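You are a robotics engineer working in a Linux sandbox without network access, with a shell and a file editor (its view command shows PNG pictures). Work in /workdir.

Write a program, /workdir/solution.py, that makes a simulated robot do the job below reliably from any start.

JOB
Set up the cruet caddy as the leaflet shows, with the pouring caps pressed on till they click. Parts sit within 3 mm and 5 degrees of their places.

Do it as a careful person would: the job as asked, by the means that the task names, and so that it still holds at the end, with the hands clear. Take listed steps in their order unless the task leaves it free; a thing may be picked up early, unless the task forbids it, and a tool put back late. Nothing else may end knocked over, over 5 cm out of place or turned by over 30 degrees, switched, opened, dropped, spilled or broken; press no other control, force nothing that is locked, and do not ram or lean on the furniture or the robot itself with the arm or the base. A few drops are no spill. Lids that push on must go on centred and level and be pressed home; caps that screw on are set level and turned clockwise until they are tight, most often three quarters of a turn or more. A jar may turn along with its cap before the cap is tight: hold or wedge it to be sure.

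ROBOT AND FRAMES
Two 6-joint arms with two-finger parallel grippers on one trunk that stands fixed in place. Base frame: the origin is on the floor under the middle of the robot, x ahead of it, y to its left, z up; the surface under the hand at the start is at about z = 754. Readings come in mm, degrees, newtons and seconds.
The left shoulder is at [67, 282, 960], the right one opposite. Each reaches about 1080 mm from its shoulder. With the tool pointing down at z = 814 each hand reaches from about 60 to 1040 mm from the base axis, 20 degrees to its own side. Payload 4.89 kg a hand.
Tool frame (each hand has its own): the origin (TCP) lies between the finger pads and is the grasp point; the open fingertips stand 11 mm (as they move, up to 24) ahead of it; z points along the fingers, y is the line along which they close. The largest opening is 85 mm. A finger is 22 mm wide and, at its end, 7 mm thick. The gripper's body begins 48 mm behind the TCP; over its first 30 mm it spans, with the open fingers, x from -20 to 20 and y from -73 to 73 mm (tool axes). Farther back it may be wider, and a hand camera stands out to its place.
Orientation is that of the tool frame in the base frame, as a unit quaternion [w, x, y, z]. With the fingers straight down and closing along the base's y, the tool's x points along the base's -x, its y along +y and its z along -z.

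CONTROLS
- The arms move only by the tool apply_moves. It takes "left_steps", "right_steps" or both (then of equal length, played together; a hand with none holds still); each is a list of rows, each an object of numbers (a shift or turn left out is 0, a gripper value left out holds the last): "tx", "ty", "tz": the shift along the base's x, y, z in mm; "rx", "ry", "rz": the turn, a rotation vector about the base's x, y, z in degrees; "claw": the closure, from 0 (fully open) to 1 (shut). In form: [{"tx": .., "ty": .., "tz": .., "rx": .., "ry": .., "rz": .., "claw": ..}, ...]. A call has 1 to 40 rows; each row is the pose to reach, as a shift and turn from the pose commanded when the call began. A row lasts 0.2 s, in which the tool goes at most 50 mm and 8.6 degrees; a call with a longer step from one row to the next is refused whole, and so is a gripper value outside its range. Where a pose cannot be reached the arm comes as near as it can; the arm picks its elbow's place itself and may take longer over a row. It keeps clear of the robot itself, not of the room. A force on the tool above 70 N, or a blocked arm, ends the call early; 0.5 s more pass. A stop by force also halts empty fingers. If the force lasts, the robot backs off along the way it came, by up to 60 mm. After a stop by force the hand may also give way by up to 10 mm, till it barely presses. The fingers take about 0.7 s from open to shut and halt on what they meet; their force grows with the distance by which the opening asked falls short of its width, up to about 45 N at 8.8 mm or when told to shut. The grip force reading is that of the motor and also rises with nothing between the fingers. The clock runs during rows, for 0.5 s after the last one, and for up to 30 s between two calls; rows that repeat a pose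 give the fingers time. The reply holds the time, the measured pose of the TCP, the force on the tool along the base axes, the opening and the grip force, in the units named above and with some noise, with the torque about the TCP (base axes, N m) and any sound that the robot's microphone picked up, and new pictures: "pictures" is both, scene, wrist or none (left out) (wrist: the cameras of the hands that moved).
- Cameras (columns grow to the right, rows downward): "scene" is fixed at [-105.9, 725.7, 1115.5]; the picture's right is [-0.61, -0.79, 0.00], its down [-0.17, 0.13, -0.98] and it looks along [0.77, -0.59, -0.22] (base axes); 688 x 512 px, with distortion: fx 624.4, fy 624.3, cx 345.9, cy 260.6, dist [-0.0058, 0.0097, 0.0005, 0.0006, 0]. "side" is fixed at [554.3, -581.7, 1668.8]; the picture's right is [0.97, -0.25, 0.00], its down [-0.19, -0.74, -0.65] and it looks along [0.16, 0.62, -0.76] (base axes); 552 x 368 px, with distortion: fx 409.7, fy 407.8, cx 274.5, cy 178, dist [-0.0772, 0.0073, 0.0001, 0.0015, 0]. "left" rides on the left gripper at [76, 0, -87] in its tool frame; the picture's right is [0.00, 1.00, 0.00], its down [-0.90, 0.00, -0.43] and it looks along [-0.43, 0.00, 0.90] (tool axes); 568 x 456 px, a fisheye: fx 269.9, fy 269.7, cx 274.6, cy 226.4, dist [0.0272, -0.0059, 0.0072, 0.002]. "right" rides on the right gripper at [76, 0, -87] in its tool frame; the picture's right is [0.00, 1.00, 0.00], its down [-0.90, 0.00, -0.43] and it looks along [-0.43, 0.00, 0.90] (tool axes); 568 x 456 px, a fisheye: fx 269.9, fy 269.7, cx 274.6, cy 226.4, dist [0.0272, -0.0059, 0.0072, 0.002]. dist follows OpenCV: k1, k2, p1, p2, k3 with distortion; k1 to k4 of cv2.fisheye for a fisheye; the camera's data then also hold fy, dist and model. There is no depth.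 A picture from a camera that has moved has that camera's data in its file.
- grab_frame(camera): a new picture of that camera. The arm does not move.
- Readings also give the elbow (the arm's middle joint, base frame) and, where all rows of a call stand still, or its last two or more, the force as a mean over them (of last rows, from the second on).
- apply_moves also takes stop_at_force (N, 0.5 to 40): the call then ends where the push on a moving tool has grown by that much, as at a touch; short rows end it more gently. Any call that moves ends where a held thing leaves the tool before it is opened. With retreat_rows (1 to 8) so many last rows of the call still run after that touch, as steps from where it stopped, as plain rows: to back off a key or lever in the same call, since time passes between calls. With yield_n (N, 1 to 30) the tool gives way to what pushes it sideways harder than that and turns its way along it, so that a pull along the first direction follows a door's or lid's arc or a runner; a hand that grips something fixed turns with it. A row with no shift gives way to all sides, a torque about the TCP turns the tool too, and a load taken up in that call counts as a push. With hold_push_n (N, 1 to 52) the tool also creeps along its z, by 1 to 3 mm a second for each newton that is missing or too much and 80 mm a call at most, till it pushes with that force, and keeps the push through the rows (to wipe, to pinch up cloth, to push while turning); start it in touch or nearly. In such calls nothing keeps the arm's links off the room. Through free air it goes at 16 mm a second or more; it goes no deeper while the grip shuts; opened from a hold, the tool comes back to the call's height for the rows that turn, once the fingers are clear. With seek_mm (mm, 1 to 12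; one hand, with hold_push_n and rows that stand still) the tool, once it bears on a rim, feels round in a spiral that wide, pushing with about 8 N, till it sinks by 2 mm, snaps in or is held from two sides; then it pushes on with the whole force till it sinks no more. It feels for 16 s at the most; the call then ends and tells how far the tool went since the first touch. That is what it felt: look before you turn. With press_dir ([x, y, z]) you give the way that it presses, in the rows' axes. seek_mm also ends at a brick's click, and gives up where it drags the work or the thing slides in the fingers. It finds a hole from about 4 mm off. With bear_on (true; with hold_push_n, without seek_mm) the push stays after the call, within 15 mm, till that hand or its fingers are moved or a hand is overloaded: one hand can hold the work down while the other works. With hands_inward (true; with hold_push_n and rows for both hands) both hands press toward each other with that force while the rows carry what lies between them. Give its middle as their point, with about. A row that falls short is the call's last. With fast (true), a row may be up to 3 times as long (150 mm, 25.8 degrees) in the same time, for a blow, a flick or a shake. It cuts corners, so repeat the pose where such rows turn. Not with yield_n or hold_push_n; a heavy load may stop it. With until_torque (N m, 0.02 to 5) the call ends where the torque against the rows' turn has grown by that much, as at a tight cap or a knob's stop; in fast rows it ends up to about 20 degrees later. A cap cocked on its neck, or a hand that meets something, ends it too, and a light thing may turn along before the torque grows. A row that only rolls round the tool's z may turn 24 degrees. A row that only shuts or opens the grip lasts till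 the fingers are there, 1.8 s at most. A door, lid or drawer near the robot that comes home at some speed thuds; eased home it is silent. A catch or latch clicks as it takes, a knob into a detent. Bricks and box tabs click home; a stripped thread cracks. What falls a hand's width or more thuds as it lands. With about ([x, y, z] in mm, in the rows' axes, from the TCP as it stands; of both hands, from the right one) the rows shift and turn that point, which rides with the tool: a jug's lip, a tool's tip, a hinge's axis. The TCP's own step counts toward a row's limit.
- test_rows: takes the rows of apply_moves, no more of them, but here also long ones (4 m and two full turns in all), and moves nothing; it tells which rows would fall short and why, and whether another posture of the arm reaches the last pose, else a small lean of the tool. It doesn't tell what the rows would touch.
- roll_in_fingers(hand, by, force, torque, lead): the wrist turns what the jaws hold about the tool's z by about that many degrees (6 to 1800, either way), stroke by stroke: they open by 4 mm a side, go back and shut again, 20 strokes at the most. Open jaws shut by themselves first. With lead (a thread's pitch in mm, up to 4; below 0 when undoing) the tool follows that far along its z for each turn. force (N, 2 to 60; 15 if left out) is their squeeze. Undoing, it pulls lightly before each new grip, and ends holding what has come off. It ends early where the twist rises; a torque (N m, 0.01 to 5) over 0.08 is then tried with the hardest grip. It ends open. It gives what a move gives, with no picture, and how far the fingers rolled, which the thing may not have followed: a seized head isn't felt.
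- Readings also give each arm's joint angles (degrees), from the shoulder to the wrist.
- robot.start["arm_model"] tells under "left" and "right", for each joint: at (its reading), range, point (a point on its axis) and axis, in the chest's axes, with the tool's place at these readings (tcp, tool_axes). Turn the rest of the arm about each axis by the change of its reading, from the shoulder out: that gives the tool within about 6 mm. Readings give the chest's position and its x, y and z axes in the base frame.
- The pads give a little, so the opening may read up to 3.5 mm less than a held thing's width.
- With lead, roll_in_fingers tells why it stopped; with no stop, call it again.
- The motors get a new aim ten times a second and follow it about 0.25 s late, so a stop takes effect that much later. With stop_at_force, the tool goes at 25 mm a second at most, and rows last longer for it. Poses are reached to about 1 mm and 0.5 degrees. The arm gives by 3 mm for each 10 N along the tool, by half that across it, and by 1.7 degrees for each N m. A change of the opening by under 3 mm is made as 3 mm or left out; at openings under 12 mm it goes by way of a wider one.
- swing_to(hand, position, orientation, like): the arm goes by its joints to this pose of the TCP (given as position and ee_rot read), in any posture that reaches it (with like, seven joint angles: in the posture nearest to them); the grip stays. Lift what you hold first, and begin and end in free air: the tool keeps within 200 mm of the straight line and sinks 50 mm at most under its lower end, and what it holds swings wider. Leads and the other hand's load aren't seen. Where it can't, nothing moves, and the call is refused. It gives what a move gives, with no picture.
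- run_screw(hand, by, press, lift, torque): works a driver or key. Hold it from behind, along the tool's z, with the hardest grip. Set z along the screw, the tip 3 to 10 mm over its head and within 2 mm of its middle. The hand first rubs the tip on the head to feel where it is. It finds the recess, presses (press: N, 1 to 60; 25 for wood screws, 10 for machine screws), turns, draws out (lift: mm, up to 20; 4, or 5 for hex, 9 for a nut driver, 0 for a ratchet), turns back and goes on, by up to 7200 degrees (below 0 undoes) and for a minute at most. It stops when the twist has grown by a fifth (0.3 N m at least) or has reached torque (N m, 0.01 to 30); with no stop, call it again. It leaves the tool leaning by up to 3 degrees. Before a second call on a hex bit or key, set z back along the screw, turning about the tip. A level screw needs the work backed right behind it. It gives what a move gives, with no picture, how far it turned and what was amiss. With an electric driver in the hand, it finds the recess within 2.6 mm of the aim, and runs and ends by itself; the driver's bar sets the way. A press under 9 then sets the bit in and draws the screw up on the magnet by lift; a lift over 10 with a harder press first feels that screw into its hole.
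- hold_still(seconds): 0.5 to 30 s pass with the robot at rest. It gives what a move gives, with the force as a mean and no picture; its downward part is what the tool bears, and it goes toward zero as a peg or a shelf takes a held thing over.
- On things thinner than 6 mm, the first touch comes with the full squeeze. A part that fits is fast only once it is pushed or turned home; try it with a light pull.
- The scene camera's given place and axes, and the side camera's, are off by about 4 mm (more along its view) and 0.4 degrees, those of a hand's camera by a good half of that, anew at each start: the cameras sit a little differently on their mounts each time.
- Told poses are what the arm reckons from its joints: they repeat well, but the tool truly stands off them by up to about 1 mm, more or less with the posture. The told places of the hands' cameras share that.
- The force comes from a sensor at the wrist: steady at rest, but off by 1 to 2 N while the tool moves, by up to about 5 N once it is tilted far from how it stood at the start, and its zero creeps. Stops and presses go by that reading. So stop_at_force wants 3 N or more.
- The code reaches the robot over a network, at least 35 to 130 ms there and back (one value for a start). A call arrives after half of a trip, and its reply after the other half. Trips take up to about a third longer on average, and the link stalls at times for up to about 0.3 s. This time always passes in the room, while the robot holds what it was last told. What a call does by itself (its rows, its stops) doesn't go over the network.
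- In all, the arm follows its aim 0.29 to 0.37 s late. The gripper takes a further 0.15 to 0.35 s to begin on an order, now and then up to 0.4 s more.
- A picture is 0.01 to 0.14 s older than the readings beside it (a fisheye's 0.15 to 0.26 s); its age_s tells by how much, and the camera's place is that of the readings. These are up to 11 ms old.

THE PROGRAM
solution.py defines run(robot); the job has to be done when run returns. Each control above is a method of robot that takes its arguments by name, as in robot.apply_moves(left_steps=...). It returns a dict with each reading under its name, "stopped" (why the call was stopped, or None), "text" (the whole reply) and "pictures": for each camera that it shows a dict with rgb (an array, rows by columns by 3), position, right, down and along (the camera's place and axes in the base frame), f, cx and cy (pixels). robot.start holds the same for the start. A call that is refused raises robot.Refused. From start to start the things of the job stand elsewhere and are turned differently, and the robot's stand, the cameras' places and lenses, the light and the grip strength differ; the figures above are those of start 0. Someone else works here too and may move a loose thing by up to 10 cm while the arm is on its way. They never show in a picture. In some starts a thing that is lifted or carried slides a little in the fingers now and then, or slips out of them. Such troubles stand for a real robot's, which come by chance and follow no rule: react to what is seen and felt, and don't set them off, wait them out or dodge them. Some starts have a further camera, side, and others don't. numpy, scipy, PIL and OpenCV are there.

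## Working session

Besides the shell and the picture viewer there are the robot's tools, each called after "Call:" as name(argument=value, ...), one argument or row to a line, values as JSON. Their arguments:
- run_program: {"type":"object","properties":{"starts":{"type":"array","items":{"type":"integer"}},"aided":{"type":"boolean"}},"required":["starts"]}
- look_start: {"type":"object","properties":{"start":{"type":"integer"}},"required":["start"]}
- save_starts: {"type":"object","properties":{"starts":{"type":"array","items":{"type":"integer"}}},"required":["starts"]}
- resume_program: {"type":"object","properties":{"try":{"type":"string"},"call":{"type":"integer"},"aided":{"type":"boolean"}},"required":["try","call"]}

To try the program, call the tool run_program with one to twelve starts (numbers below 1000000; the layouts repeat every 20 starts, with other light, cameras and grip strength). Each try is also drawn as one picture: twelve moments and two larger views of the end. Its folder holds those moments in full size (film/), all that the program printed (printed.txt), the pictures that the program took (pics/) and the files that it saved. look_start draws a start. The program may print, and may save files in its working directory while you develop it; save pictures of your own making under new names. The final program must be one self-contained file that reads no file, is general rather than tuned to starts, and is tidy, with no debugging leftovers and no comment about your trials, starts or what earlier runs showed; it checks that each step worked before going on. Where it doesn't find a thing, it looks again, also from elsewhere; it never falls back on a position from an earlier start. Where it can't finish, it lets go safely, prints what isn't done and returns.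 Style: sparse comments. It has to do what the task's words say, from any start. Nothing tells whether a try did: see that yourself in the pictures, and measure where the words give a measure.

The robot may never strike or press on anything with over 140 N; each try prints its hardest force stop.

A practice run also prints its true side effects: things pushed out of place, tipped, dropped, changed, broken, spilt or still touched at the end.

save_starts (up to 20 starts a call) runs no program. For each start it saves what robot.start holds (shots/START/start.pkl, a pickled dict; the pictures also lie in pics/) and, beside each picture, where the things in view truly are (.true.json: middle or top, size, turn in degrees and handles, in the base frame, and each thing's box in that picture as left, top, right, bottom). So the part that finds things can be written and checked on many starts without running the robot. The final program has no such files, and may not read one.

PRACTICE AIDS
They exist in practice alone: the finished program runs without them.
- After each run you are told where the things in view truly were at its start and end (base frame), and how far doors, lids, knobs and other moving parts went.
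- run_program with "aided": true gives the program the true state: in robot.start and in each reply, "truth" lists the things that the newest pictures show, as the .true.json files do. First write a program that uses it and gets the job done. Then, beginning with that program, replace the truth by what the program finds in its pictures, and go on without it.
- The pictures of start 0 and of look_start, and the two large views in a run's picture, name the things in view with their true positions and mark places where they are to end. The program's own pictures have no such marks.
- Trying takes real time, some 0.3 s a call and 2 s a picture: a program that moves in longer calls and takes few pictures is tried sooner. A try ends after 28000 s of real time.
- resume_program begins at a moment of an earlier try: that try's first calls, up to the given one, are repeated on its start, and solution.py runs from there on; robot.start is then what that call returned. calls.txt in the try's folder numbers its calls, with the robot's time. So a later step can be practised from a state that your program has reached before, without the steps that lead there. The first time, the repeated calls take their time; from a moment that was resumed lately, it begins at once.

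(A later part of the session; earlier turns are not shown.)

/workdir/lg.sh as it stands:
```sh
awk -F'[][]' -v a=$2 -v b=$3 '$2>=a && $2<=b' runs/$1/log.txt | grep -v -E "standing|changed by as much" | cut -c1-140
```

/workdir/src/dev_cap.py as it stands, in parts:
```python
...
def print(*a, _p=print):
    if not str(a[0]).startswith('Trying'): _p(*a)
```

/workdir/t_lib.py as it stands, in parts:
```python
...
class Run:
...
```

```bash
cd /workdir && sed -n 304,596p src/p4_job.py
```

```text
        if thing.shape in PLATES and thing.name not in self.handled and not self.seated(thing.name):
            self.note(Thing(rest, rest_shape(thing.shape), "black", thing.pose))

    def standing(self, name, views, area):
        """The likeness and the pose of what is most like the thing standing in the area."""
        thing, others = self.things[name], self.others(*self.stack(name))
        if thing.shape in PLATES:
            others = [other for other in others if not other.name.startswith("rest")]
        score, found = search(thing, frame(z=self.table + REST_FLOOR * (thing.shape in PLATES)), views, area, others)
        LOG('standing', name, score, found and found.pose)
        return score, found

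    def anyhow(self, name, views, area, hint=None):
        """The same for the thing in any pose."""
        score, found = self.standing(name, views, area)
        if name in PARTS:
            others = self.others(*self.stack(name))
            hints = [guess.pose for guess in (found, hint) if guess]
            hints += [self.goal(name)] if PARTS[name].host not in self.lost else []
            score, found = search_fallen(self.things[name], views, area, self.table, others, hints)
            LOG('anyhow', name, score, found.centre - self.table * UP, angle(found.pose[:3, 2], UP))
            if angle(found.pose[:3, 2], UP) < 150 / found.shape.radius:
                level = found.at(frame(*found.centre, rz=yaw_of(found.pose)) @ frame(*-found.shape.centre))
                found = fit(level, views, self.others(name), CLOSE_UP, FINE)
        return score, found

    def look_round(self, thing, distance, reach):
        name, spot = thing.name, thing.centre
        anew = wrap(120 * self.tries[name]) / 5
        sides = [(yaw + anew, lean, distance) for yaw, lean in ((-80, 15), (0, 25), (80, 15))]
        views = self.look_at(self.arm_for(spot), np.r_[spot[:2], self.table + 20], sides)
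        for other in self.others(name):
            movable = other.shape is CADDY or other.name in PARTS and not self.seated(other.name)
            if movable and norm((other.centre - spot)[:2]) < reach + other.shape.radius + 40:
                self.follow_nudge(other, views)
        return self.anyhow(name, views, around(spot, reach), thing)

    def follow_nudge(self, thing, views):
        """Keeps a pose nearby if the views bear it out much better than the one that is known."""
        others = self.others(*self.stack(thing.name))
        before = likeness(thing, views, others)
        seen = fit(thing, views, others, ON_TABLE, (12, *COARSE))
        if thing.shape is CADDY and before < SURE:
            _, seen = self.standing(thing.name, views, around(thing.centre, 160))
        if seen and likeness(seen, views, others) > max(SURE, before + 0.2):
            LOG('nudged', thing.name, inv(thing.pose) @ seen.pose)
            self.note(seen)

    def find(self, name):
        """Looks round where the thing was last, then all over the table, and closely at what may be it."""
        best = POSSIBLE, None
        for aside in (None, 0, (-1) ** self.tries[name]):
            if aside is not None:
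                _, found = self.anyhow(name, self.survey(aside), WORK_AREA)
            elif self.things[name].pose is not None:
                _, found = self.look_round(self.things[name], 330, 160)
            else:
                continue
            best = max(best, self.look_closely(found), key=first)
            if best[0] > SURE_OF.get(self.things[name].colour, SURE):
                break
        if not best[1]:
            raise Trouble(f"the {name} is nowhere to be seen")
        self.note_found(best[1])

    def look_closely(self, guess):
        for _ in range(2):
            if guess:
                spot = guess.centre
                score, guess = self.look_round(guess, 160 + guess.shape.radius, 40)
                if score < POSSIBLE or norm(guess.centre - spot) < 80:
                    return score, guess
        return 0.0, None

    def track(self, thing, views, slack, enough=SURE):
        """Keeps and returns the thing as the views show it, unless the last one fails to bear it out."""
        others = self.others(thing.name)
        seen = fit(thing, views, others, slack)
        score = likeness(seen, views[-1:], others)
        LOG('track', thing.name, inv(thing.pose) @ seen.pose, score)
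        if score < (POSSIBLE if thing.name in self.just_found else enough):
            raise self.lose(thing.name)
        self.note(seen.at(nearest_twin(thing.shape, seen.pose, self.things[thing.name].pose)))
        return seen

    def track_caddy(self, views):
        caddy = self.things["caddy"]
        self.track(caddy.at(frame(*caddy.pose[:2, 3], self.table, rz=yaw_of(caddy.pose))), views, CLOSE_UP, 0.62)

    def at_height(self, thing, views):
        """Whether the views show the thing at this height rather than caught on an edge or down on the table."""
        others = self.others(thing.name)
        rivals = [fit(thing.at(raised(thing.pose, up)), views, others, SEATED) for up in (-FLOOR, 9, 18, 26, 38)]
        LOG('height', thing.name, likeness(thing, views, others), [likeness(guess, views, others) for guess in rivals])
        return likeness(thing, views, others) + 0.05 > max(likeness(guess, views, others) for guess in rivals)

    def inspect(self, arm, names):
        """Measures from above how the parts sit; a cap or lid also shows where the part under it is."""
        target = np.mean([self.things[name].centre for name in names], axis=0)
        views = self.look_at(arm, np.r_[target[:2], self.table + 60], [(-90, 0, 200), (0, 15, 210), (90, 0, 200)])
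        self.track_caddy(views)
        for name in names:
            part = PARTS[name]
            thing = self.track(self.things[name], views, SEATED, POSSIBLE)
            if not self.at_height(thing, views):
                raise self.lose(name)
            LOG('sits', name, inv(self.things['caddy'].pose) @ thing.pose, inv(nearest_twin(thing.shape, self.goal(name), thing.pose)) @ thing.pose)
            if part.host != "caddy" and self.seated(name):
                host = self.things[part.host]
                self.things[part.host] = host.at(nearest_twin(host.shape, thing.pose @ inv(part.place), host.pose))

    # -------- planning

    def hold_cost(self, arm, thing, grasp, opening, rise):
        tool = thing.pose @ grasp.tool
        lean = angle(tool[:3, 2], -UP)
        if lean > MOST_LEAN or not all(map(arm.reaches, (tool, raised(tool, rise), tool @ frame(z=-grasp.headroom)))):
            return np.inf
        body, others = arm.body(tool, opening), self.others(thing.name)
        room = min(self.room(body - back * tool[:3, 2], others, 12) for back in (0, 20, 45))
        crowded = norm(body[:, :2] - PARKING[self.other(arm).name]).min() < 125
        if room < -1 or crowded or body[:, 2].min() < self.table - 0.5:
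            return np.inf
        elbow_room = self.room(body[body[:, 2] > body[:, 2].min() + 15], others)
        span, _, roll = arm.posture(tool)
        eye = apply(tool, np.array([76.0, 0, -87 - grasp.headroom]))
        blind = np.mean(np.any([other.hides(thing.skin[::9] + rise * UP / 2, eye) for other in others], 0))
        missed = sum(width == grasp.width and norm((miss - tool)[:3, 3]) < 15 and angle(miss[:3, 2], tool[:3, 2]) < 20
                     for width, miss in self.misses)
        return (sum(weight / max(gap, 1) + 20 * max(1 - gap, 0) for weight, gap in ((20, room), (40, elbow_room)))
                + lean / 3 + 10 * ramp(span, 720, FULL_SPAN) + 5 * ramp(abs(roll), 130, 166) + abs(roll) / 90
                + 15 * blind + (20 * missed if missed < 3 else np.inf) + grasp.cost)

    def best_twin(self, arm, thing, grasp, opening, rise):
        """The cost and the pose that suit the grasp best, of all in which the thing looks the same."""
        poses = [thing.pose @ twin for twin in symmetries(thing.shape)]
        costs = [self.hold_cost(arm, thing.at(pose), grasp, opening, rise) for pose in poses]
        return min(costs), poses[np.argmin(costs)]

    def takings(self, thing, wanted):
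        """Plans without a goal: the wanted grasps with which an arm can take the thing where it is."""
        for arm, grasp in itertools.product(self.arms, wanted):
            cost, start = self.best_twin(arm, thing, grasp, wide(grasp), 35)
            if cost < np.inf:
                yield Plan(cost, arm, grasp, start, None)

    def with_goal(self, plan, thing, mouth):
        cost, goal = self.best_twin(plan.arm, thing, plan.grasp, loose(plan.grasp), mouth + 45)
        return plan._replace(cost=plan.cost + cost, goal=goal)

    def plan(self, thing, goal, mouth, lean=5):
        """The best arm and grasp to bring the thing to the goal; its cost is infinite if there are none."""
        takings = self.takings(thing, grasps_for(thing.at(goal), mouth, lean))
        return min((self.with_goal(plan, thing.at(goal), mouth) for plan in takings), key=first, default=NO_PLAN)

    def bare_spots(self, name):
        """Places on the table with room for the thing, first those that both arms reach."""
        spots = sorted(itertools.product(range(440, 830, 40), range(-440, 450, 40)),
                       key=lambda spot: norm(np.subtract(spot, MIDDLE) * (0.5, 1)))
        for room in (110, 80, 60):
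            for x, y in spots:
                if clearance(np.array([[x, y, self.table + z] for z in (5, 50)]), self.others(name), room) >= room:
                    yield frame(x, y, self.table)

    def stands(self, name):
        """Places to stand the thing: its rest if it has one, then the table."""
        if f"rest of the {name}" in self.things:
            yield self.things[f"rest of the {name}"].pose
        yield from self.bare_spots(name)

    def relay(self, thing, goal, mouth):
        """The plan to a place on the table from which the thing can be taken anew, with the cost of both legs."""
        plans = [NO_PLAN]
        for spot in itertools.islice(self.stands(thing.name), 0, 30, 3):
            for yaw in [0] if thing.shape.round else range(0, 180, 30):
                there = self.plan(thing, spot @ frame(rz=yaw), 0, lean=50)
                if there.cost < np.inf:
                    onward = self.plan(thing.at(there.goal), goal, mouth)
                    plans.append(there._replace(cost=there.cost + onward.cost))
            if min(plans, key=first).cost < np.inf:
                break
        return min(plans, key=first)

    def meetings(self, thing, give, take):
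        """The two plans joined at poses in the air where both hands lean in and stay clear of each other."""
        for twin in symmetries(thing.shape)[::6 if thing.shape.round else 1]:
            ours, theirs = give.grasp.tool[:3, 2], (twin @ take.grasp.tool)[:3, 2]
            gap = 55 < angle(ours, theirs) < 125 and gap_between(give.grasp, take.grasp, twin)
            for yaw in (0, -30, 30) if gap else ():
                up, left = -unit(ours + theirs), give.arm.side * unit(theirs - ours)
                stance = frame(0, 0, 0, *turn_of(np.array([np.cross(left, up), left, up])))
                air = frame(*MIDDLE, self.table + 220, rz=yaw) @ stance @ frame(*-thing.shape.centre)
                cost = (give.cost + take.cost + 120 / gap + self.hold_cost(give.arm, thing.at(air), give.grasp, OPEN, 0)
                        + self.hold_cost(take.arm, thing.at(air @ twin), take.grasp, OPEN, 0))
                if cost < np.inf:
                    yield give._replace(cost=cost, goal=air), take._replace(start=air @ twin)

    def hand_over(self, thing, goal, mouth, lean):
        """Two plans: one hand takes the thing as it lies, the other takes it from that one to the goal."""
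        gives = self.takings(thing, grasps(thing.shape))
        takes = [self.with_goal(Plan(0, arm, grasp, None, None), thing.at(goal), mouth)
                 for arm in self.arms for grasp in grasps_for(thing.at(goal), mouth, lean)]
        pairs = sorted(((give.cost + take.cost, give, take) for give in gives for take in takes
                        if give.arm is not take.arm and take.cost < np.inf), key=first)
        routes = (route for _, give, take in pairs for route in self.meetings(thing, give, take))
        return min(itertools.islice(routes, 60), key=lambda route: route[0].cost, default=(NO_PLAN,))

    def routes(self, thing, goal, mouth):
        """Ways to get the thing on, the simplest first. Each is one plan, or two that meet in the air."""
        yield self.plan(thing, goal, mouth),
        if mouth:
            yield self.hand_over(thing, goal, mouth, 5) if thing.shape in PLATES else (self.relay(thing, goal, mouth),)
            for spot in itertools.islice(self.stands(thing.name), 0, 10, 4):
                yield self.hand_over(thing, spot, 0, 50)

    def plan_shift(self, thing):
        """The plan that carries the thing to a bare place, lying as it does."""
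        lying = frame(*-thing.centre[:2], -thing.skin[:, 2].min()) @ thing.pose
        spots = (spot for spot in self.bare_spots(thing.name) if norm(spot[:2, 3] - thing.centre[:2]) > 80)
        return min((self.plan(thing, spot @ frame(rz=yaw) @ lying, 0, MOST_LEAN)
                    for spot in itertools.islice(spots, 0, 10, 4) for yaw in range(0, 360, 90)), key=first)

    def room_after_sliding(self, thing, motions):
        """The room round the thing after these motions over the table, or None if something is in the way."""
        in_caddy = abs(thing.skin[:, 2].min() - self.table - FLOOR) < 3
        skin = np.maximum(thing.skin, (-np.inf, -np.inf, self.table + (30 if in_caddy else 4)))
        rooms = [clearance(apply(motion, skin), self.others(thing.name), 40) for motion in motions]
        return rooms[-1] if min(rooms) > min(rooms[0], 2) - 2 and rooms[-1] > -1 else None

    def plan_drag(self, thing):
        """The arm and the first and last pose of its shut hand that slide the thing into the open."""
        others, skin, drags = self.others(thing.name), thing.skin, []
        top, leads = (skin, [0.7]) if thing.shape in PLATES else (skin[skin[:, 2] > skin[:, 2].max() - 2], [0, 0.7])
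        axis = heading(thing.pose[:3, 2])
        bearings = axis + np.arange(0, 360, 180 if thing.shape is CRUET else 15)  # sideways, a cruet would roll
        for bearing, way in itertools.product(bearings, (10, 20, 30, 60, 120)):
            shifts = np.outer(np.arange(0, way + 1, 10), frame(rz=bearing)[:3, 0])
            room = self.room_after_sliding(thing, [frame(*shift) for shift in shifts])
            if room is not None:
                drags.append((0.1 * norm((thing.centre + shifts[-1])[:2] - MIDDLE) + 0.05 * way - room, shifts))
        for _, shifts in sorted(drags, key=first):
            ahead, options = top[np.argmax(top @ shifts[-1])] - top.mean(0), []
            for arm, lead, yaw, lean in itertools.product(self.arms, leads, (0, 90, -90), 20 * SPIRAL[:9]):
                tool = frame(*top.mean(0) + lead * ahead, *lean) @ frame(rz=yaw) @ DOWN @ frame(z=-fingertip(0) - 3)
                if arm.reaches(raised(tool, 40)) and arm.reaches(moved(tool, shifts[-1])):
                    room = min(self.room(arm.body(tool, 0) + shift, others) for shift in shifts)
                    if room > 1.5:
                        options.append((50 / room + 5 * lead + norm(lean) / 5, arm, tool, moved(tool, shifts[-1])))
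            if options:
                return min(options, key=first)[1:]
        raise Trouble(f"no hand can take the {thing.name} where it is")

    def walls(self):
        """Frames along the foot of the caddy and of the dividers' rest, with x pointing away from them."""
        for thing, side, part in itertools.product(self.others(), range(4), np.linspace(-0.3, 0.3, 7)):
            if thing.name in ("caddy", "rest of the long divider", "rest of the short divider"):
                depth, width = np.roll(thing.shape.size[:2], side)
                yield thing.pose @ frame(rz=90 * side) @ frame(depth / 2, part * width, thing.shape.bounds[0, 2])

    def tippings(self, sign):
        """Ways to slide a flat sign before a wall and tip it up there: cost, arm and the poses for both."""
        others, bearing = self.others(sign.name), heading(sign.pose[:3, 2])
        for wall, gap, turn in itertools.product(self.walls(), range(5, 90, 20), (0, 90, -90)):
            length, spin = SIGN.size[0 if turn else 2], wrap(yaw_of(wall) + turn - bearing)
            start, end = frame(*sign.centre, rz=yaw_of(wall) - spin), wall @ frame(gap + length / 2, 0, 4)
            way = [between(start, end, part) for part in np.linspace(0, 1, 8)]
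            if self.room_after_sliding(sign, [pose @ inv(start) for pose in (*way, end @ frame(3 - gap))]) is None:
                continue
            for arm, flip in itertools.product(self.arms, (0, 180)):
                hand = frame(rz=flip) @ DOWN @ frame(z=-fingertip(SPREAD))
                sliding = [pose @ raised(hand, 7) for pose in way]
                tipping = [wall @ pose @ hand for pose in tipping_arc(length, gap)]
                if all(map(arm.reaches, sliding + tipping)) and all(
                        self.room(arm.body(tool, SPREAD), others) > 3 for tool in sliding + tipping[::4]):
                    yield norm((end - start)[:2, 3]) + abs(spin), arm, sliding, tipping

    # -------- handling

    def pick(self, name, plan, slack):
        arm, grasp, thing, views = plan.arm, plan.grasp, self.things[name].at(plan.start), []
        ready = grasp.tool @ frame(z=-grasp.headroom)
        self.travel(arm, arm.within_reach(thing.pose @ ready @ frame(z=-60)))
        roomy = self.room(arm.body(thing.pose @ ready, OPEN), self.others()) > 8
        for opening in (OPEN if roomy else wide(grasp), wide(grasp)):
            views.append(arm.look())
            thing = self.track(thing, views, slack, 0.2 if slack is IN_HAND else 0.5)
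            arm.follow([arm.pose] * 3 + arm.line(arm.pose, thing.pose @ ready, 30), opening, stop_at_force=12)
        self.just_found.discard(name)
        start, arm.grasp = arm.pose, grasp
        if arm.feel(start[:3, 2], [(grasp.headroom, 5)]):
            if norm((arm.pose - start)[:3, 3]) < grasp.headroom - 6:
                arm.go(start)
                raise self.lose(name)
```

```bash
cd /workdir && sh lg.sh 030_start185 200 420 2>&1 | head -190
```

```text
[201] load <-0.00 -0.01 0.04 | 0.00 -0.04 -0.00> 0.84 0.84
[201] track caddy <0.29 0.22 0.33 | -0.00 -0.00 0.03> 0.94
[204] lowered -1.86 <0.00 -0.01 -1.86 | -0.13 0.13 0.21>
[213] track caddy <-0.12 -0.41 -0.21 | -0.00 -0.00 -0.06> 0.89
[213] track soy cruet <-0.60 -0.04 -0.00 | 0.00 -0.00 -0.00> 0.90
[213] height soy cruet 0.90 (0.64 0.61 0.50 0.45 0.37)
[213] sits soy cruet <-48.04 25.10 8.00 | -0.00 -0.00 -90.00> <-0.60 -0.04 -0.00 | 0.00 -0.00 -0.00>
[213] == blue cap 10 ((45.18 right 34 30.00 30.00))
[216] track blue cap <-1.32 -0.17 -0.43 | -0.00 -0.00 -0.00> 0.91
[218] track blue cap <0.10 -0.06 0.06 | -0.00 -0.00 0.00> 0.90
[222] grip 34.40 22.80
[222] held 0.72
[223] relay
[226] load <-0.00 0.00 0.16 | -0.00 0.00 -0.00> 0.81 0.81
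[228] lowered -0.47 <-0.01 0.17 -0.47 | -0.10 0.26 0.14>
[230] == blue cap 10 ((8.36 left 34 0.00 0.01))
[234] track blue cap <-1.94 -0.89 -0.23 | 0.00 0.00 0.00> 0.82
[236] track blue cap <0.40 -0.31 -0.36 | 0.00 0.00 0.00> 0.89
[240] grip 34.40 22.30
[240] held 0.84
[244]   * {'heard': 'thud'}
[244] TROUBLE DROP
[244] TROUBLE drop
[250] anyhow blue cap 0.92 (652.61 84.14 19.79) 4.41
[258] anyhow blue cap 0.88 (652.67 84.16 19.97) 5.59
[258] == blue cap 10 ((625.60 right 8 0.00 0.00))
[262] track blue cap <-0.81 0.61 -0.57 | -0.00 -0.00 0.00> 0.89
[264] track blue cap <0.02 -0.09 -0.05 | -0.00 -0.00 0.00> 0.46
[268] grip 7.60 24.20
[268] held 0.03
[270] TROUBLE the blue cap is not where it was
[278] anyhow blue cap 0.87 (652.94 84.79 19.80) 3.07
[286] anyhow blue cap 0.86 (652.87 84.80 19.95) 3.68
[286] == blue cap 10 ((645.52 right 8 0.00 0.00))
[290] track blue cap <-0.63 0.96 -0.58 | -0.00 -0.00 0.00> 0.90
[292] track blue cap <-0.04 0.08 0.04 | -0.00 -0.00 0.00> 0.38
[296] grip 7.60 23.60
[296] held 0.00
[298] TROUBLE the blue cap is not where it was
[306] anyhow blue cap 0.94 (653.00 85.20 19.79) 2.35
[314] anyhow blue cap 0.92 (653.16 85.05 19.82) 3.02
[314] == blue cap 10 ((665.41 right 8 0.00 0.00))
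[318] track blue cap <-0.69 0.73 -0.42 | -0.00 -0.00 0.00> 0.89
[320] track blue cap <0.10 0.02 0.03 | -0.00 0.00 -0.00> 0.37
[324] grip 7.60 23.80
[324] held 0.00
[326] TROUBLE the blue cap is not where it was
[334] anyhow blue cap 0.87 (653.00 84.67 20.15) 3.98
[342] anyhow blue cap 0.88 (653.18 84.83 19.79) 5.34
[342] == blue cap 10 ()
[342] drag (9.71 -2.37) 0.00
[357] anyhow blue cap 0.94 (662.29 82.65 20.10) 3.77
[365] anyhow blue cap 0.85 (662.36 82.90 19.29) 1.74
[365] == blue cap 10 ()
[365] drag (2.25 9.74) 0.00
[380] anyhow blue cap 0.93 (664.57 92.23 20.07) 2.34
[388] anyhow blue cap 0.86 (664.79 92.51 20.10) 6.46
[388] == blue cap 10 ((619.70 right 8 6.46 0.00))
[392] track blue cap <-1.19 -0.27 -1.12 | 0.10 0.03 0.00> 0.90
[394] track blue cap <-0.08 0.30 0.92 | 0.16 -0.08 0.00> 0.74
[398] grip 7.60 23.90
[398] held 0.51
[399] relay
[402] load <-0.00 0.01 0.28 | 0.00 0.00 0.00> 0.79 0.79
[404] lowered 0.19 <-0.25 0.03 0.19 | 0.36 0.09 0.06>
[408] cpu 757.05
```

```bash
cd /workdir && cat src/p2_vision.py
```

```text
# ---------------------------------------------------------------- seeing

class Camera:
    """A hand camera. `fix` and `zoom` correct the place and the focal length that it is said to have."""

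    def __init__(self):
        self.fix, self.zoom, self.mounts = np.eye(4), 1.0, []

    @property
    def mount(self):
        mean = np.mean(self.mounts, axis=0)
        return frame(*mean[:3, 3], *turn_of(mean))


class View:
    """One picture of a hand camera."""

    def __init__(self, camera, picture, tool, opening, load=()):
        self.camera, self.lens, self.opening, self.load = camera, picture, opening, load
        axes = np.c_[picture["right"], picture["down"], picture["along"]]
        self.told = frame(*picture["position"], *turn_of(axes))
        camera.mounts.append(inv(tool) @ self.told)
        self.image = cv2.GaussianBlur(np.asarray(picture["rgb"], np.float32), (0, 0), 0.7)
        middle = cv2.blur(self.image[60:260, 100:460], (1, 3))
        self.grain = max(0.8, np.median(norm(np.diff(middle, axis=1))))

    @property
    def pose(self):
        return self.told @ self.camera.fix

    @property
    def eye(self):
        return self.pose[:3, 3]

    @property
    def tool(self):
        return self.told @ inv(self.camera.mount)

    def project(self, points):
        local, lens = apply(inv(self.pose), points), self.lens
        off = norm(local[..., :2]) + 1e-9
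        bearing = np.minimum(np.arctan2(off, local[..., 2]), 1.5)
        scale = bearing * np.polyval([*lens["dist"][::-1], 1], bearing ** 2) * self.camera.zoom / off
        return local[..., :2] * scale[..., None] * (lens["f"], lens["fy"]) + (lens["cx"], lens["cy"])

    def shows(self, points, things, hand_margin=2.5):
        pixels, eye = self.project(points), self.eye
        seen = ((pixels > 6) & (pixels < np.subtract(self.image.shape[1::-1], 7))).all(1)
        seen &= norm(pixels - (self.lens["cx"], self.lens["cy"])) < 1.04 * self.lens["f"]
        hand = Thing("hand", hand_shape(round(self.opening), hand_margin), pose=self.tool)
        for thing in {thing.name: thing for thing in (hand, *self.load, *things)}.values():
            seen[seen] = ~thing.hides(points[seen], eye)
        return seen

    def tones(self):
        """Redness, blueness and lightness of each pixel, and those of the table."""
        r, g, b = np.log(cv2.GaussianBlur(self.image, (0, 0), 0.7) + 8).transpose(2, 0, 1)
        tones = np.dstack([r - g, b - g, (r + g + b) / 3])
        some = tones[70:250:3, 50:500:3].reshape(-1, 3)
        bluish = some[:, 1] - some[:, 0]
        return tones, np.median(some[bluish >= min(0.1, np.percentile(bluish, 90))], axis=0)

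    def table_top(self):
        """A mask of the table with all that stands within its outline."""
        tones, table = self.tones
        bare = cv2.erode(np.uint8(norm((tones - table) / (0.08, 0.08, 0.6)) < 1), np.ones((7, 7)))
        return np.float32(cv2.fillConvexPoly(bare, cv2.convexHull(cv2.findNonZero(bare)), 1) if bare.any() else bare)

    def has_colour(self, colour, pixels):
        if colour == "table":
            return sample(self.table_top, pixels)
        tones, (table_red, table_blue, table_light) = self.tones
        red, blue, light = np.moveaxis(sample(tones, pixels), -1, 0)
        light = light - table_light
        if colour == "wood":
            return ramp(red - blue, 0.08, 0.2) * ramp(red, 0.55, 0.42) * ramp(red, -0.16, -0.08)
        if colour == "orange":
            return ramp(red, 0.25, 0.38) * ramp(red, 1.0, 0.85) * ramp(blue, -0.1, -0.25)
        if colour == "red":
            return ramp(red, 0.4, 0.6) * ramp(red + 0.3 * blue, 0.42, 0.6)
        if colour == "blue":
            return ramp(blue - table_blue, 0.1, 0.22)
        if colour == "green":
            return ramp(table_blue - blue, 0.03, 0.08) * ramp(-red - blue, 0.06, 0.14) * ramp(red, 0.04, -0.02)
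        grey = ramp(np.hypot(red, blue), 0.36, 0.24)
        if colour == "white":
            return grey * ramp(light + 2 * (red - blue - table_red + table_blue), 0.15, 0.4) * ramp(light, -0.3, 0)
        return ramp(light, -0.25, -0.5) * np.maximum(grey, ramp(light, -0.5, -0.8)) * ramp(red, 0.35, 0.2)

    def edge_offsets(self, pixels, normals, reach):
        """How far along each normal the likeliest edge lies, and its contrast over the grain."""
        steps = np.arange(-reach - 1, reach + 1.01, 0.5)
        line = pixels[:, None] + steps[:, None] * normals[:, None]
        aside = (normals[:, ::-1] * (1, -1))[:, None]
        strip = sum(sample(self.image, line + k * aside, cv2.INTER_CUBIC) for k in (-1, 0, 1)) / 3
        slope, steps = norm(strip[:, 2:] - strip[:, :-2]) / self.grain, steps[2:-2]
        before, here, after = slope[:, :-2], slope[:, 1:-1], slope[:, 2:]
        peaks = here * ((here >= before) & (here >= after))
        best = np.argmax(peaks / (peaks + 8) * np.exp(-0.5 * (steps / reach) ** 2), axis=1)
        at = np.arange(len(best)), best
        bend = before[at] - 2 * here[at] + after[at] - 1e-6
        return steps[best] + 0.25 * np.clip((before[at] - after[at]) / bend, -1, 1), peaks[at]

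    def match(self, points, directions, reach):
        """For edge points: pixels per mm of their motion, offset in pixels, weight, pixels per zoom."""
        pixels = self.project(points)
        along = (self.project(points + 0.1 * directions) - pixels) / 0.1
        normals = unit(along[:, ::-1] * (1, -1))
        offsets, contrast = self.edge_offsets(pixels, normals, reach)
        shifts = self.project(points[:, None] + 0.1 * np.eye(3)) - pixels[:, None]
        gains = (shifts * normals[:, None]).sum(2) / 0.1
        outward = ((pixels - (self.lens["cx"], self.lens["cy"])) * normals).sum(1)
        return Matches(points, gains, offsets, ramp(contrast, 1.8, 5), np.minimum(norm(along), 1), outward)


Matches = collections.namedtuple("Matches", "points gains offsets contrast length outward")


def sample(image, pixels, how=cv2.INTER_LINEAR):
    grid = np.asarray(pixels, np.float32).reshape(-1, pixels.shape[-2], 2)
    out = cv2.remap(image, grid, None, how, borderMode=cv2.BORDER_REPLICATE)
    return out.reshape(pixels.shape[:-1] + image.shape[2:])


def visible_edges(thing, view, others):
    """Points and directions of the edges that the view shows, in the thing's frame."""
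    points, directions, outward = thing.shape.edges(apply(inv(thing.pose), view.eye))
    seen = view.shows(apply(thing.pose, points + 0.4 * outward), [thing, *others])
    return points[seen], directions[seen]


def match_edges(pose, edges, view, reach):
    return view.match(apply(pose, edges[0]), edges[1] @ pose[:3, :3].T, reach)


def motion_rows(found, pivot):
    """Pixels that each match moves per mm and degree of a motion in the pivot's axes."""
    turning = np.radians(np.cross(found.points - pivot[:3, 3], found.gains))
    return np.c_[found.gains @ pivot[:3, :3], turning @ pivot[:3, :3]]


def robust_step(rows, offsets, weights, scale, slack, so_far):
    """Least squares that ignores outliers, with a prior of the given slack about zero."""
    prior, step = np.asarray(slack, float) ** -2, np.zeros(len(slack))
    for width in (4, 2, 1.4, 1, 1, 1):
        weighted = rows.T * weights / (1 + ((offsets - rows @ step) / (scale * width)) ** 2)
        step = np.linalg.solve(weighted @ rows + np.diag(prior), weighted @ offsets - prior * so_far)
    return step


ON_TABLE = (20, 20, 0.3, 0.02, 0.02, 20)
FREE = (5, 5, 5, 8, 8, 8)
DICE = np.random.default_rng(0)
CELL = 4.0
COARSE, FINE = (7, 5, 3, 2, 2), (3, 2, 1.5)


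def fit(thing, views, others=(), slack=ON_TABLE, reaches=COARSE, pivot=None):
    """The thing moved so that its edges lie on those in the pictures."""
    pivot = frame(*thing.centre) if pivot is None else pivot
    motion, now = np.zeros(6), thing
    for k, reach in enumerate(reaches):
        if k % 3 == 0:
            shown = [(visible_edges(now, view, others), view) for view in views]
        found = [match_edges(now.pose, edges, view, reach) for edges, view in shown if len(edges[0])]
        if not found:
            break
        found = Matches(*map(np.concatenate, zip(*found)))
        motion += robust_step(motion_rows(found, pivot), found.offsets, found.contrast * found.length,
                              reach / 4, slack, motion)
        now = thing.at(pivot @ frame(*motion) @ inv(pivot) @ thing.pose)
    if thing.shape.round:
        return now.at(now.pose @ frame(rz=-yaw_of(inv(thing.pose) @ now.pose)))
    return now


def evidence(thing, view, others):
    """How much of the thing's edges the view should show, the share that it does, and that of its colour."""
    edges = visible_edges(thing, view, others)
    skin = thing.skin[::1 + len(thing.shape.skin) // 400]
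    skin = skin[view.shows(skin + unit(view.eye - skin), [thing, *others])]
    if len(edges[0]) < 8 or len(skin) < 4:
        return 0.0, 0.0, 0.0
    found = match_edges(thing.pose, edges, view, 2.5)
    hits = ramp(found.contrast, 0, 0.5) * ramp(np.abs(found.offsets), 2.2, 0.7)
    colour = view.has_colour(thing.colour, view.project(skin + 2 * unit(thing.centre - skin))).mean()
    holders = [view.tool[:3, 3]] + [other.centre for other in others if other.shape is CADDY]
    if thing.shape is CRUET:  # its glaze mirrors what is close by
        colour = max(1.5 * colour, 0.5 * (norm(holders - thing.centre).min() < 80))
    return found.length.sum(), np.average(hits, weights=found.length + 1e-9), colour


def borne_out(thing, views, others):
    """How much of the thing's edges the pictures bear out, and what share that is."""
    amount, edges, colour = np.array([evidence(thing, view, others) for view in views]).T
    borne = (amount * edges * ramp(colour, 0.1, 0.6)).sum()
    return borne / len(views), borne / (amount.sum() + 3)


def likeness(thing, views, others=()):
    return borne_out(thing, views, others)[1]


def as_sighted(thing, view, others):
    """The thing's shape with its edges just where this view shows them, so that small changes stand out."""
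    points, directions, outward = thing.shape.edges(apply(inv(thing.pose), view.eye))
    found = match_edges(thing.pose, (points, directions), view, 2.5)
    clear = view.shows(apply(thing.pose, points + 0.4 * outward), [thing, *others]) & (found.contrast > 0.3)
    shifts = (found.gains * (found.offsets / norm(found.gains) ** 2)[:, None]) @ thing.pose[:3, :3]
    shape = copy.copy(thing.shape)
    shape.edges = lambda eye: np.array([points + shifts, directions, outward - shifts / 0.4])[:, clear]
    return shape


def outline(shape, stance):
    """Height, points and directions of the edges that stand out most from above in a stance."""
    eye = np.array([0.0, 0.01, 1e5])
    local_eye = apply(inv(stance), eye)
    points, directions, outward = shape.edges(local_eye)
    seen = ~shape.hides(points + 0.4 * outward, local_eye)
    points, directions = apply(stance, points[seen]), directions[seen] @ stance[:3, :3].T
    level = np.abs(directions[:, 2]) < 0.3
    points, directions = points[level], directions[level]
    together = np.abs(points[:, 2] - points[:, 2:]) < 1.5
    counts = together.sum(1)
    rank = -points[:, 2] if shape is LEAFLET else points[:, 2] + 1000 * (counts > 0.85 * counts.max())
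    chosen = together[np.argmax(rank)]
    return points[chosen, 2].mean(), points[chosen, :2], directions[chosen, :2]


def plan_view(views, colour, xs, ys, z, others):
    """The pictures laid over each other on a level plane: the colour's share and the edges' direction."""
    grid = np.dstack([*np.meshgrid(xs, ys), np.full((len(ys), len(xs)), z)])
    total, count = np.zeros(grid.shape, np.float32), np.zeros(grid.shape[:2], np.float32)
    for view in views:
        coarse = grid[2::4, 2::4]
        seen = view.shows(coarse.reshape(-1, 3), others, 4.0).reshape(coarse.shape[:2])
        weight = cv2.resize(np.float32(seen * (300 / norm(coarse - view.eye)) ** 2), count.shape[::-1])
        pixels = view.project(grid)
        flat = sample(view.image, pixels)
        gx, gy = (cv2.Sobel(flat, -1, *order) / 8 for order in ((1, 0), (0, 1)))
        xx, yy, xy = (gx * gx).sum(2), (gy * gy).sum(2), (gx * gy).sum(2)
        power = xx + yy + (3 * view.grain) ** 2
        layers = np.dstack([view.has_colour(colour, pixels), (yy - xx) / power, -2 * xy / power])
        total += weight[..., None] * layers
        count += weight
    return total / (count[..., None] + 0.03)


def proposals(thing, stance, views, area, others, count=6, cell=2.5):
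    """Poses at which the thing's colour and its outline in that stance show in the plan view."""
    z, points, directions = outline(thing.shape, stance)
    half = int(norm(points).max() / cell) + 6
    xs, ys = (np.arange(low - half * cell, high + half * cell, cell) for low, high in area)
    plan = plan_view(views, thing.colour, xs, ys, z, others)
    colour, edges = np.ascontiguousarray(plan[..., 0]), cv2.GaussianBlur(plan[..., 1:], (0, 0), 0.8)
    if thing.shape is LEAFLET:
        yaws = np.arange(-135, -45, 1.5)
    elif thing.shape.round:
        yaws = [0] if abs(stance[2, 2]) > 0.99 else np.arange(0, 360, 10)
    else:
        yaws = np.arange(0, 360 if thing.shape is CADDY else 180, 3 if half > 28 else 5)
    scores = []
    for yaw in yaws:
        spin = frame(rz=yaw)[:2, :2]
        cells, (dx, dy) = np.int32(np.round(points @ spin.T / cell)) + half, spin @ directions.T
        lines = np.zeros((2 * half + 1, 2 * half + 1, 2), np.float32)
        np.add.at(lines, (cells[:, 1], cells[:, 0]), np.c_[dx * dx - dy * dy, 2 * dx * dy] / len(dx))
        if thing.shape is LEAFLET:
            cells = cells + np.int32(np.round(3 * spin[:, 1]))
        face = cv2.fillConvexPoly(np.zeros(lines.shape[:2], np.float32), cv2.convexHull(cells), 1)
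        scores.append(cv2.matchTemplate(colour, face / face.sum(), cv2.TM_CCORR)
                      * (0.1 + cv2.matchTemplate(edges, lines, cv2.TM_CCORR)))
    best, best_yaw = np.max(scores, 0), np.argmax(scores, 0)
    floor = max(0.02, 0.35 * best.max())
    for _ in range(count):
        row, col = np.unravel_index(np.argmax(best), best.shape)
        if best[row, col] < floor:
            return
        yield frame(xs[col + half], ys[row + half], rz=yaws[best_yaw[row, col]]) @ stance
        cv2.circle(best, (int(col), int(row)), max(6, half // 2), 0, -1)


def look_alikes(thing):
    """The poses that give the thing much the same outline."""
    yaws = {CADDY: (0, 90, 180, 270), LONG_DIVIDER: (0, 180)}.get(thing.shape, (0,))
    shifts = range(-18, 19, 9) if thing.shape is CADDY else (0,)
    return [thing.at(thing.pose @ frame(rz=yaw) @ frame(y=shift)) for yaw in yaws for shift in shifts]


def buried(thing, others):
    """From 0 to 1, whether the core of the thing lies inside another."""
    return ramp(clearance(0.4 * thing.skin + 0.6 * thing.centre, others, 0), -1, -3)


def search(thing, stance, views, area, others, slack=ON_TABLE):
    """The best likeness of the thing in that stance within the area, and the thing at that pose."""
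    best = 0.0, None
    for pose in proposals(thing, stance, views, area, others):
        near = sorted(views, key=lambda view: norm(view.eye - pose[:3, 3]))[:6]
        for guess in look_alikes(thing.at(pose)):
            guess = fit(guess, near, others, slack, (18, 12) + COARSE if thing.shape is LEAFLET else COARSE)
            score = likeness(guess, near, others)
            if score > best[0] and not buried(guess, others):
                best = score, guess
    return best


def around(spot, reach):
    return [(middle - reach, middle + reach) for middle in spot[:2]]


def backed_by(things, points, eye):
    """Whether the eye sees one of the things in the direction of each point."""
    return np.any([np.zeros(len(points), bool)] + [thing.hides(2 * points - eye, eye) for thing in things], axis=0)


def decoys(colour, things):
    return [thing for thing in things if thing.colour in (colour, "wood") or thing.shape is LEAFLET]


def overlap(thing, view, others):
    """From 0 to 1, how well the thing's silhouette and the patch of its colour cover each other."""
    steps = np.linspace(-1.5, 1.5, 48) * thing.shape.radius
    ray = unit(thing.centre - view.eye)
    side = unit(np.cross(ray, view.pose[:3, 0]))
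    screen = (thing.centre + steps[:, None, None] * side + steps[:, None] * np.cross(ray, side)).reshape(-1, 3)
    inside, colour = backed_by([thing], screen, view.eye), view.has_colour(thing.colour, view.project(screen))
    seen = view.shows(screen, others) & (inside | ~backed_by(decoys(thing.colour, others), screen, view.eye))
    return (np.minimum(inside, colour)[seen].sum() + 5) / (np.maximum(inside, colour)[seen].sum() + 10)


def marks_shown(thing, views, others):
    """From -1 to 1, whether the thing is lighter and darker where it should be."""
    contrasts = [0.0]
    for view in views if thing.shape in MARKS else ():
        pairs = apply(thing.pose, np.array(MARKS[thing.shape]))
        seen = view.shows(pairs.reshape(-1, 3), [thing, *others]).reshape(-1, 2).all(1)
        contrast = sample(view.tones[0], view.project(pairs))[seen, :, 2] @ (1, -1)
        if thing.shape is POT:
            contrast = 4 * np.abs(contrast) - 0.22  # either wall of an inner corner may be the darker one
        contrasts += list(contrast)
    return np.tanh(np.mean(contrasts) / 0.15)


def new_edges(view, others):
    """For each pixel, from 0 to 1, how near it is to an edge that no known thing accounts for."""
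    edges = cv2.Canny(np.uint8(view.image), 12 * view.grain, 24 * view.grain)
    for other in others:
        for col, row in view.project(apply(other.pose, visible_edges(other, view, others)[0])):
            cv2.circle(edges, (round(col), round(row)), 3, 0, -1)
    return 1 / (1 + (cv2.distanceTransform(~edges, cv2.DIST_L2, 3) / 4) ** 2)


def clouds(colour, views, axes, others):
    """For each cell of a grid, how well the views agree on the colour there, and on a new edge."""
    xs, ys, zs = axes
    colours = np.array([plan_view(views, colour, xs, ys, z, others)[..., 0] for z in zs]).T ** 2
    backdrop = np.array([plan_view(views, "table", xs, ys, z, ())[..., 0] for z in zs[::4]]).T
    colours *= np.repeat(backdrop, 4, axis=2)[..., :len(zs)]
    cells, edges = np.nonzero(colours > 0.03), np.zeros_like(colours)
    points = np.c_[xs[cells[0]], ys[cells[1]], zs[cells[2]]]
    for view in views:
        colours[cells] *= 1 - backed_by(decoys(colour, others), points, view.eye) / (len(views) + 1)
        printed = backed_by([other for other in others if other.shape in (LEAFLET, SIGN)], points, view.eye)
        edges[cells] += ~printed * map_coordinates(new_edges(view, others).T, view.project(points).T, order=0)
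    return colours + 1e-3, (edges / len(views)) ** 3 + 1e-3


def climb(shape, points, cloud, corner, count, crowd=2000):
    """Poses of any kind that put these points of the shape into the cloud, found by random hill climbing."""
    odds = np.float64(cloud).ravel() ** 3
    points = DICE.choice(points - shape.centre, 120)
    turns, scores = Rotation.from_quat(DICE.normal(size=(crowd, 4))).as_matrix(), np.zeros(crowd)
    seeds = np.unravel_index(DICE.choice(odds.size, crowd, p=odds / odds.sum()), cloud.shape)
    centres = CELL * np.c_[seeds] - turns @ points[0] / 2
    for step in np.geomspace(8, 0.7, 150):
        new_centres = centres + DICE.normal(0, step, (crowd, 3))
        new_turns = Rotation.from_rotvec(DICE.normal(0, step / 25, (crowd, 3))).as_matrix() @ turns
        spots = (new_turns @ points.T + new_centres[..., None]) / CELL
        new_scores = map_coordinates(cloud, spots.transpose(1, 0, 2), order=1).mean(1)
        better = new_scores > scores
        centres[better], turns[better], scores[better] = new_centres[better], new_turns[better], new_scores[better]
    spreads = (turns * shape.size @ turns.transpose(0, 2, 1)).reshape(-1, 9)
    for _ in range(count):
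        best = np.argmax(scores)
        yield frame(*corner + centres[best], *turn_of(turns[best])) @ frame(*-shape.centre)
        scores[np.hypot(norm(centres - centres[best]), norm(spreads - spreads[best]) / 2) < shape.radius / 5] -= 1


def search_fallen(thing, views, area, table, others, hints):
    """Like search, for a thing that may lie any way up and on top of others."""
    def rated(pose):
        near = sorted(views, key=lambda view: norm(view.eye - pose[:3, 3]))[:5]
        guess = fit(thing.at(pose), near, others, FREE)
        amount, score = borne_out(guess, near, others)
        score -= 0.4 * buried(guess, others)
        cover = np.mean([overlap(guess, view, others) for view in near])
        sunk = min(clearance(guess.skin, others, 0), guess.skin[:, 2].min() - table)
        rank = (score + 0.25 * np.log(amount + 10) + 0.5 * cover + 0.2 * marks_shown(guess, near, others)
                - 0.3 * ramp(sunk, -3, -15))
        return rank, score - 0.2 * ramp(cover, 0.5, 0.3), guess

    axes = [np.arange(low - 60, high + 60, CELL) for low, high in area] + [np.arange(table, table + 150, CELL)]
    shape, corner = thing.shape, np.array([axis[0] for axis in axes])
    colours, edges = clouds(thing.colour, views, axes, others)
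    best = max(map(rated, hints), key=first, default=(-np.inf,))
    off_middle = np.hypot(*np.ix_(*(axis - axis.mean() for axis in axes[:2])))[..., None] / shape.radius
    for spread in (np.inf, 2.5, 1.5):
        window = 1 / (1 + (off_middle / spread) ** 6)
        poses = [*climb(shape, 0.95 * shape.skin + 0.05 * shape.centre, colours * window, corner, 36),
                 *climb(shape, shape.creases[:, 0], edges * window, corner, 20)]
        best = max(best, *map(rated, poses), key=first)
        for turn in np.tile(Rotation.create_group("O").as_rotvec(degrees=True), (3, 1)):
            pose, middle = best[2].pose, best[2].skin.mean(0)
            poses = [pose, moved(pose, turn=pose[:3, :3] @ turn, about=middle),
                     moved(pose, DICE.normal(0, 7, 3), DICE.normal(0, 25, 3), middle)]
            best = max(best, *(rated(moved(pose, *DICE.normal(0, 3, (2, 3)), middle)) for pose in poses), key=first)
        if best[1] > 0.8:
            break
    return best[1:]


PAD_EDGES = np.array([row for s in (-1, 1) for row in (
    [((x, s * 42.6, 10), (1, 0, 0)) for x in range(-8, 9, 2)]
    + [((-10.5, s * 42.6, z), (0, 0, 1)) for z in range(-20, 8, 3)]
    + [((9.5, s * y, 10), (0, 1, 0)) for y in (44.5, 45.5, 46.5, 47.5)])], float).transpose(1, 0, 2)


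def calibrate(camera, views, things=()):
    """Corrects the camera by its own open fingers and by things seen from several sides."""
    slack = [3] * 3 + [0.4] * 3 + [0.2] + [9, 9, 9, 0.05, 0.05, 9] * len(things)
    total = np.zeros(len(slack))
    views = [view for view in views if view.camera is camera]
    for reach in (8, 6, 4, 3, 2, 2, 1.5):
        blocks = []
        for view, k in itertools.product(views, range(-1, len(things))):
            if k < 0:
                found = match_edges(view.tool, PAD_EDGES, view, reach * (2 if reach > 4 else 1))
            else:
                edges = visible_edges(things[k], view, things[:k] + things[k + 1:])
                if not len(edges[0]):
                    continue
                found = match_edges(things[k].pose, edges, view, reach)
            rows = np.zeros((len(found.points), len(slack)))
            rows[:, :6], rows[:, 6] = -motion_rows(found, view.pose), found.outward / 100
            if k >= 0:
                rows[:, 7 + 6 * k:13 + 6 * k] = motion_rows(found, frame(*things[k].centre))
            blocks.append((rows, found.offsets, found.contrast * found.length))
        step = robust_step(*map(np.concatenate, zip(*blocks)), reach / 4, slack, total)
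        total += step
        camera.fix, camera.zoom = camera.fix @ frame(*step[:6]), camera.zoom + step[6] / 100
        things = [thing.at(moved(thing.pose, motion[:3], motion[3:], thing.centre))
                  for thing, motion in zip(things, step[7:].reshape(-1, 6))]
    return things
```

```bash
cd /workdir && cat t_v.py; ls runs/030_start185 | head; ls runs/030_start185/pics | wc -l; grep -n -E "^ *[0-9]+" runs/030_start185/calls.txt | awk '{print}' | grep -E " 26[0-9]\.| 27[0-1]\." | cut -c1-160 | head -20
```

```text
from t_lib import *
TN={'pot lid':'chilli pot lid','blue cap':'pouring cap','red cap':'pouring cap'}
def show(specs,k=2,w=420,cols=3):
    ims=[]
    for d,i,name in specs:
        R=Run(d);i=max(j for j in R.S if j<=i);v=R.view(i);T=R.things(i);tr=R.truth(i,TN.get(name,name))
        c=np.array(min(tr,key=lambda t:norm(t['centre']-v.eye))['centre']) if tr else T[name].centre
        print(d,i,name,[(np.round(t['centre']),t['tilt'],t['yaw']) for t in tr],T[name].centre if name in T else None)
        h=R.held(i,v)
        ims.append(crop(v,[h] if h else [T[name]] if name in T else [],c,k,w,[t for n,t in T.items() if n!=name]))
    while len(ims)%cols: ims.append(0*ims[0])
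    cv2.imwrite('v/a.png',np.vstack([np.hstack(ims[j:j+cols]) for j in range(0,len(ims),cols)]))
if __name__=='__main__':
    k=float(sys.argv[1]);S=[]
    for a in sys.argv[2:]:
        d,n,*ids=a.split(',');S+=[(d,int(i),n) for i in ids]
    show(S,k)
calls.txt
film
film.png
log.txt
pics
printed.txt
rec.pkl
solution.py
state.pkl
260
103:103 263.2 s apply_moves
104:104 264.3 s apply_moves
105:105 269.3 s apply_moves
106:106 271.2 s apply_moves
```

```bash
cd /workdir && sed -n 98,112p runs/030_start185/calls.txt; cat t_lib.py | head -60; python3 -c "
from t_lib import *
R=Run('030_start185'); print(sorted(R.S)[:200])
"; ls runs/030_start185/pics | sed -n 1,260p | grep -v json | tr '\n' ' ' | cut -c1-2500
```

```text
98 246.6 s apply_moves
99 248.3 s apply_moves
100 250.3 s apply_moves
101 257.1 s apply_moves
102 258.0 s apply_moves
103 263.2 s apply_moves
104 264.3 s apply_moves
105 269.3 s apply_moves
106 271.2 s apply_moves
107 272.1 s apply_moves
108 273.5 s apply_moves
109 281.5 s apply_moves
110 283.4 s apply_moves
111 285.6 s apply_moves
112 287.6 s apply_moves
import sys,pickle,time
exec(open('src/p1_geom.py').read()+open('src/p2_vision.py').read())
np.set_printoptions(precision=2,suppress=True,linewidth=170)
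cv2.setNumThreads(1)
def tool(r,h):
    w,x,y,z=r[h+'_ee_rot'];return frame(*r[h+'_position'],*Rotation.from_quat([x,y,z,w]).as_rotvec(degrees=True))
yaw=lambda T:np.degrees(np.arctan2(T[1,0],T[0,0]))
def load(n):
    T,log=pickle.load(open(f'data/survey{n}.pkl','rb'));cams={'left':Camera(),'right':Camera()};V=[]
    for name,h,p,r in log:
        p['rgb']=cv2.imdecode(p['rgb'],1);v=View(cams[h],p,tool(r,h),85);v.kind=name;v.h=h;V.append(v)
    return T,cams,V
SH={'cruet caddy':(CADDY,'wood'),'leaflet':(LEAFLET,'white'),'number sign':(SIGN,'wood'),'long divider':(LONG_DIVIDER,'wood'),'short divider':(SHORT_DIVIDER,'wood'),'wipes carton':(CARTON,'orange'),'vinegar cruet':(CRUET,'white'),'soy cruet':(CRUET,'black'),'chilli pot':(POT,'green'),'chilli pot lid':(LID,'green'),'pouring cap':(CAP,'red')}
def true_thing(t):
    sh,c=SH[t['name']];P=frame(*t['centre'][:2],t['foot_top_z'][0],rz=t['yaw'])
    if sh is LEAFLET: P=P@frame(y=-96.5)@LEAFLET_LEAN
    return Thing(t['name'],sh,c,P)
def colmap(v):
    px=np.dstack(np.meshgrid(np.arange(568),np.arange(456)));o=np.zeros((456,568,3))
    for c,k in dict(wood=(0,130,130),orange=(0,100,255),red=(60,0,255),blue=(255,0,0),green=(0,255,0),white=(200,200,200),black=(90,0,90)).items(): o+=v.has_colour(c,px)[...,None]*k
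    return np.clip(o,0,255).astype(np.uint8)
def overlay(v,things,k=1,others=()):
    im=cv2.resize((255*(v.lens['rgb'][...,::-1]/255.)**.75).astype(np.uint8),None,fx=k,fy=k,interpolation=cv2.INTER_CUBIC)
    for t in things:
        e=visible_edges(t,v,[o for o in list(things)+list(others) if o is not t])
        for u in (v.project(apply(t.pose,e[0]))+.5)*k-.5: cv2.circle(im,(int(u[0]*8),int(u[1]*8)),6,(0,0,255),-1,cv2.LINE_AA,3)
    return im
class Run:
    def __init__(s,d):
        import rp
        d='runs/'+d if not d.startswith('runs') else d
        s.S,c,s.table=rp.replay(d);s.start,s.rec=pickle.load(open(d+'/rec.pkl','rb'));s.cams={};s.d=d
        for h in c:
            s.cams[h]=Camera();s.cams[h].fix,s.cams[h].zoom,s.cams[h].mounts=c[h]
    def view(s,i):
        r=s.rec[i-1][2];(h,p),=r['pictures'].items()
        v=View(s.cams[h],dict(p,rgb=cv2.imdecode(p['rgb'],1)),tool(r,h),r[h+'_grip_width']);v.h=h;return v
    def things(s,i): return {n:Thing(n,globals()[sh] if sh else rest_shape(SIGN if 'sign' in n else LONG_DIVIDER),c,P) for n,sh,c,P in s.S[i][0]}
    def held(s,i,v):
        x=s.S[i][1][v.h]
        return x and Thing(x[0],globals()[x[1]],x[2],v.tool@x[3])
    def truth(s,i,name): return [t for t in s.rec[i-1][2].get('truth') or [] if t['name']==name]
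def crop(v,things,centre,k=4,w=400,others=()):
    im=overlay(v,things,k,others);u=((v.project(centre)+.5)*k).astype(int)
    im=cv2.copyMakeBorder(im,w,w,w,w,0);return im[u[1]+w//2:u[1]+w//2+w,u[0]+w//2:u[0]+w//2+w]
[5, 7, 9, 11, 14, 16, 18, 20, 22, 24, 26, 29, 31, 33, 36, 38, 42, 46, 48, 51, 58, 60, 62, 64, 66, 70, 74, 76, 79, 86, 88, 90, 92, 94, 98, 102, 104, 107, 113, 115, 118, 121, 123, 127, 131, 133, 141, 143, 145, 148, 150, 154, 160, 162, 164, 166, 168, 170, 172, 174, 178, 182, 189, 191, 195, 199, 201, 209, 211, 213, 216, 218, 222, 226, 234, 236, 240, 246, 248, 250, 252, 255, 258, 262, 264, 268, 274, 276, 278, 280, 283, 286, 290, 292, 296, 302, 304, 306, 308, 311, 314, 318, 320, 324, 330, 332, 334, 336, 339, 342, 353, 355, 357, 359, 362, 365, 376, 378, 380, 382, 385, 388, 392, 394, 398, 402]
000_left.png 000_right.png 000_scene.png 000_side.png 006_right.png 009_right.png 011_right.png 014_right.png 018_left.png 020_left.png 023_left.png 025_left.png 028_left.png 030_left.png 033_left.png 037_right.png 040_right.png 043_right.png 047_left.png 050_left.png 055_left.png 061_left.png 063_right.png 068_left.png 077_left.png 079_left.png 082_left.png 084_left.png 087_left.png 091_left.png 096_left.png 099_right.png 102_left.png 110_left.png 113_left.png 115_left.png 118_left.png 120_left.png 125_left.png 129_left.png 132_right.png 135_left.png 142_left.png 144_left.png 148_left.png 151_right.png 153_right.png 158_right.png 162_right.png 164_right.png 174_right.png 176_right.png 178_right.png 182_left.png 184_left.png 188_left.png 195_left.png 197_left.png 199_left.png 202_left.png 204_left.png 206_left.png 209_left.png 211_left.png 215_left.png 219_left.png 227_left.png 229_left.png 234_left.png 238_left.png 240_left.png 249_left.png 251_left.png 253_left.png 256_right.png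 259_right.png 263_right.png 267_right.png 276_left.png 278_left.png 282_left.png 289_left.png 291_left.png 293_left.png 296_left.png 299_left.png 302_left.png 307_right.png 309_right.png 313_right.png 319_left.png 322_left.png 324_left.png 326_left.png 329_left.png 333_left.png 338_right.png 340_right.png 344_right.png 350_left.png 352_left.png 354_left.png 357_left.png 360_left.png 363_left.png 368_right.png 370_right.png 374_right.png 380_left.png 382_left.png 384_left.png 387_left.png 390_left.png 393_left.png 405_left.png 407_left.png 409_left.png 411_left.png 415_left.png 418_left.png 430_left.png 432_left.png 434_left.png 436_left.png 439_left.png 442_left.png 447_right.png 449_right.png 453_right.png 457_right.png 
```

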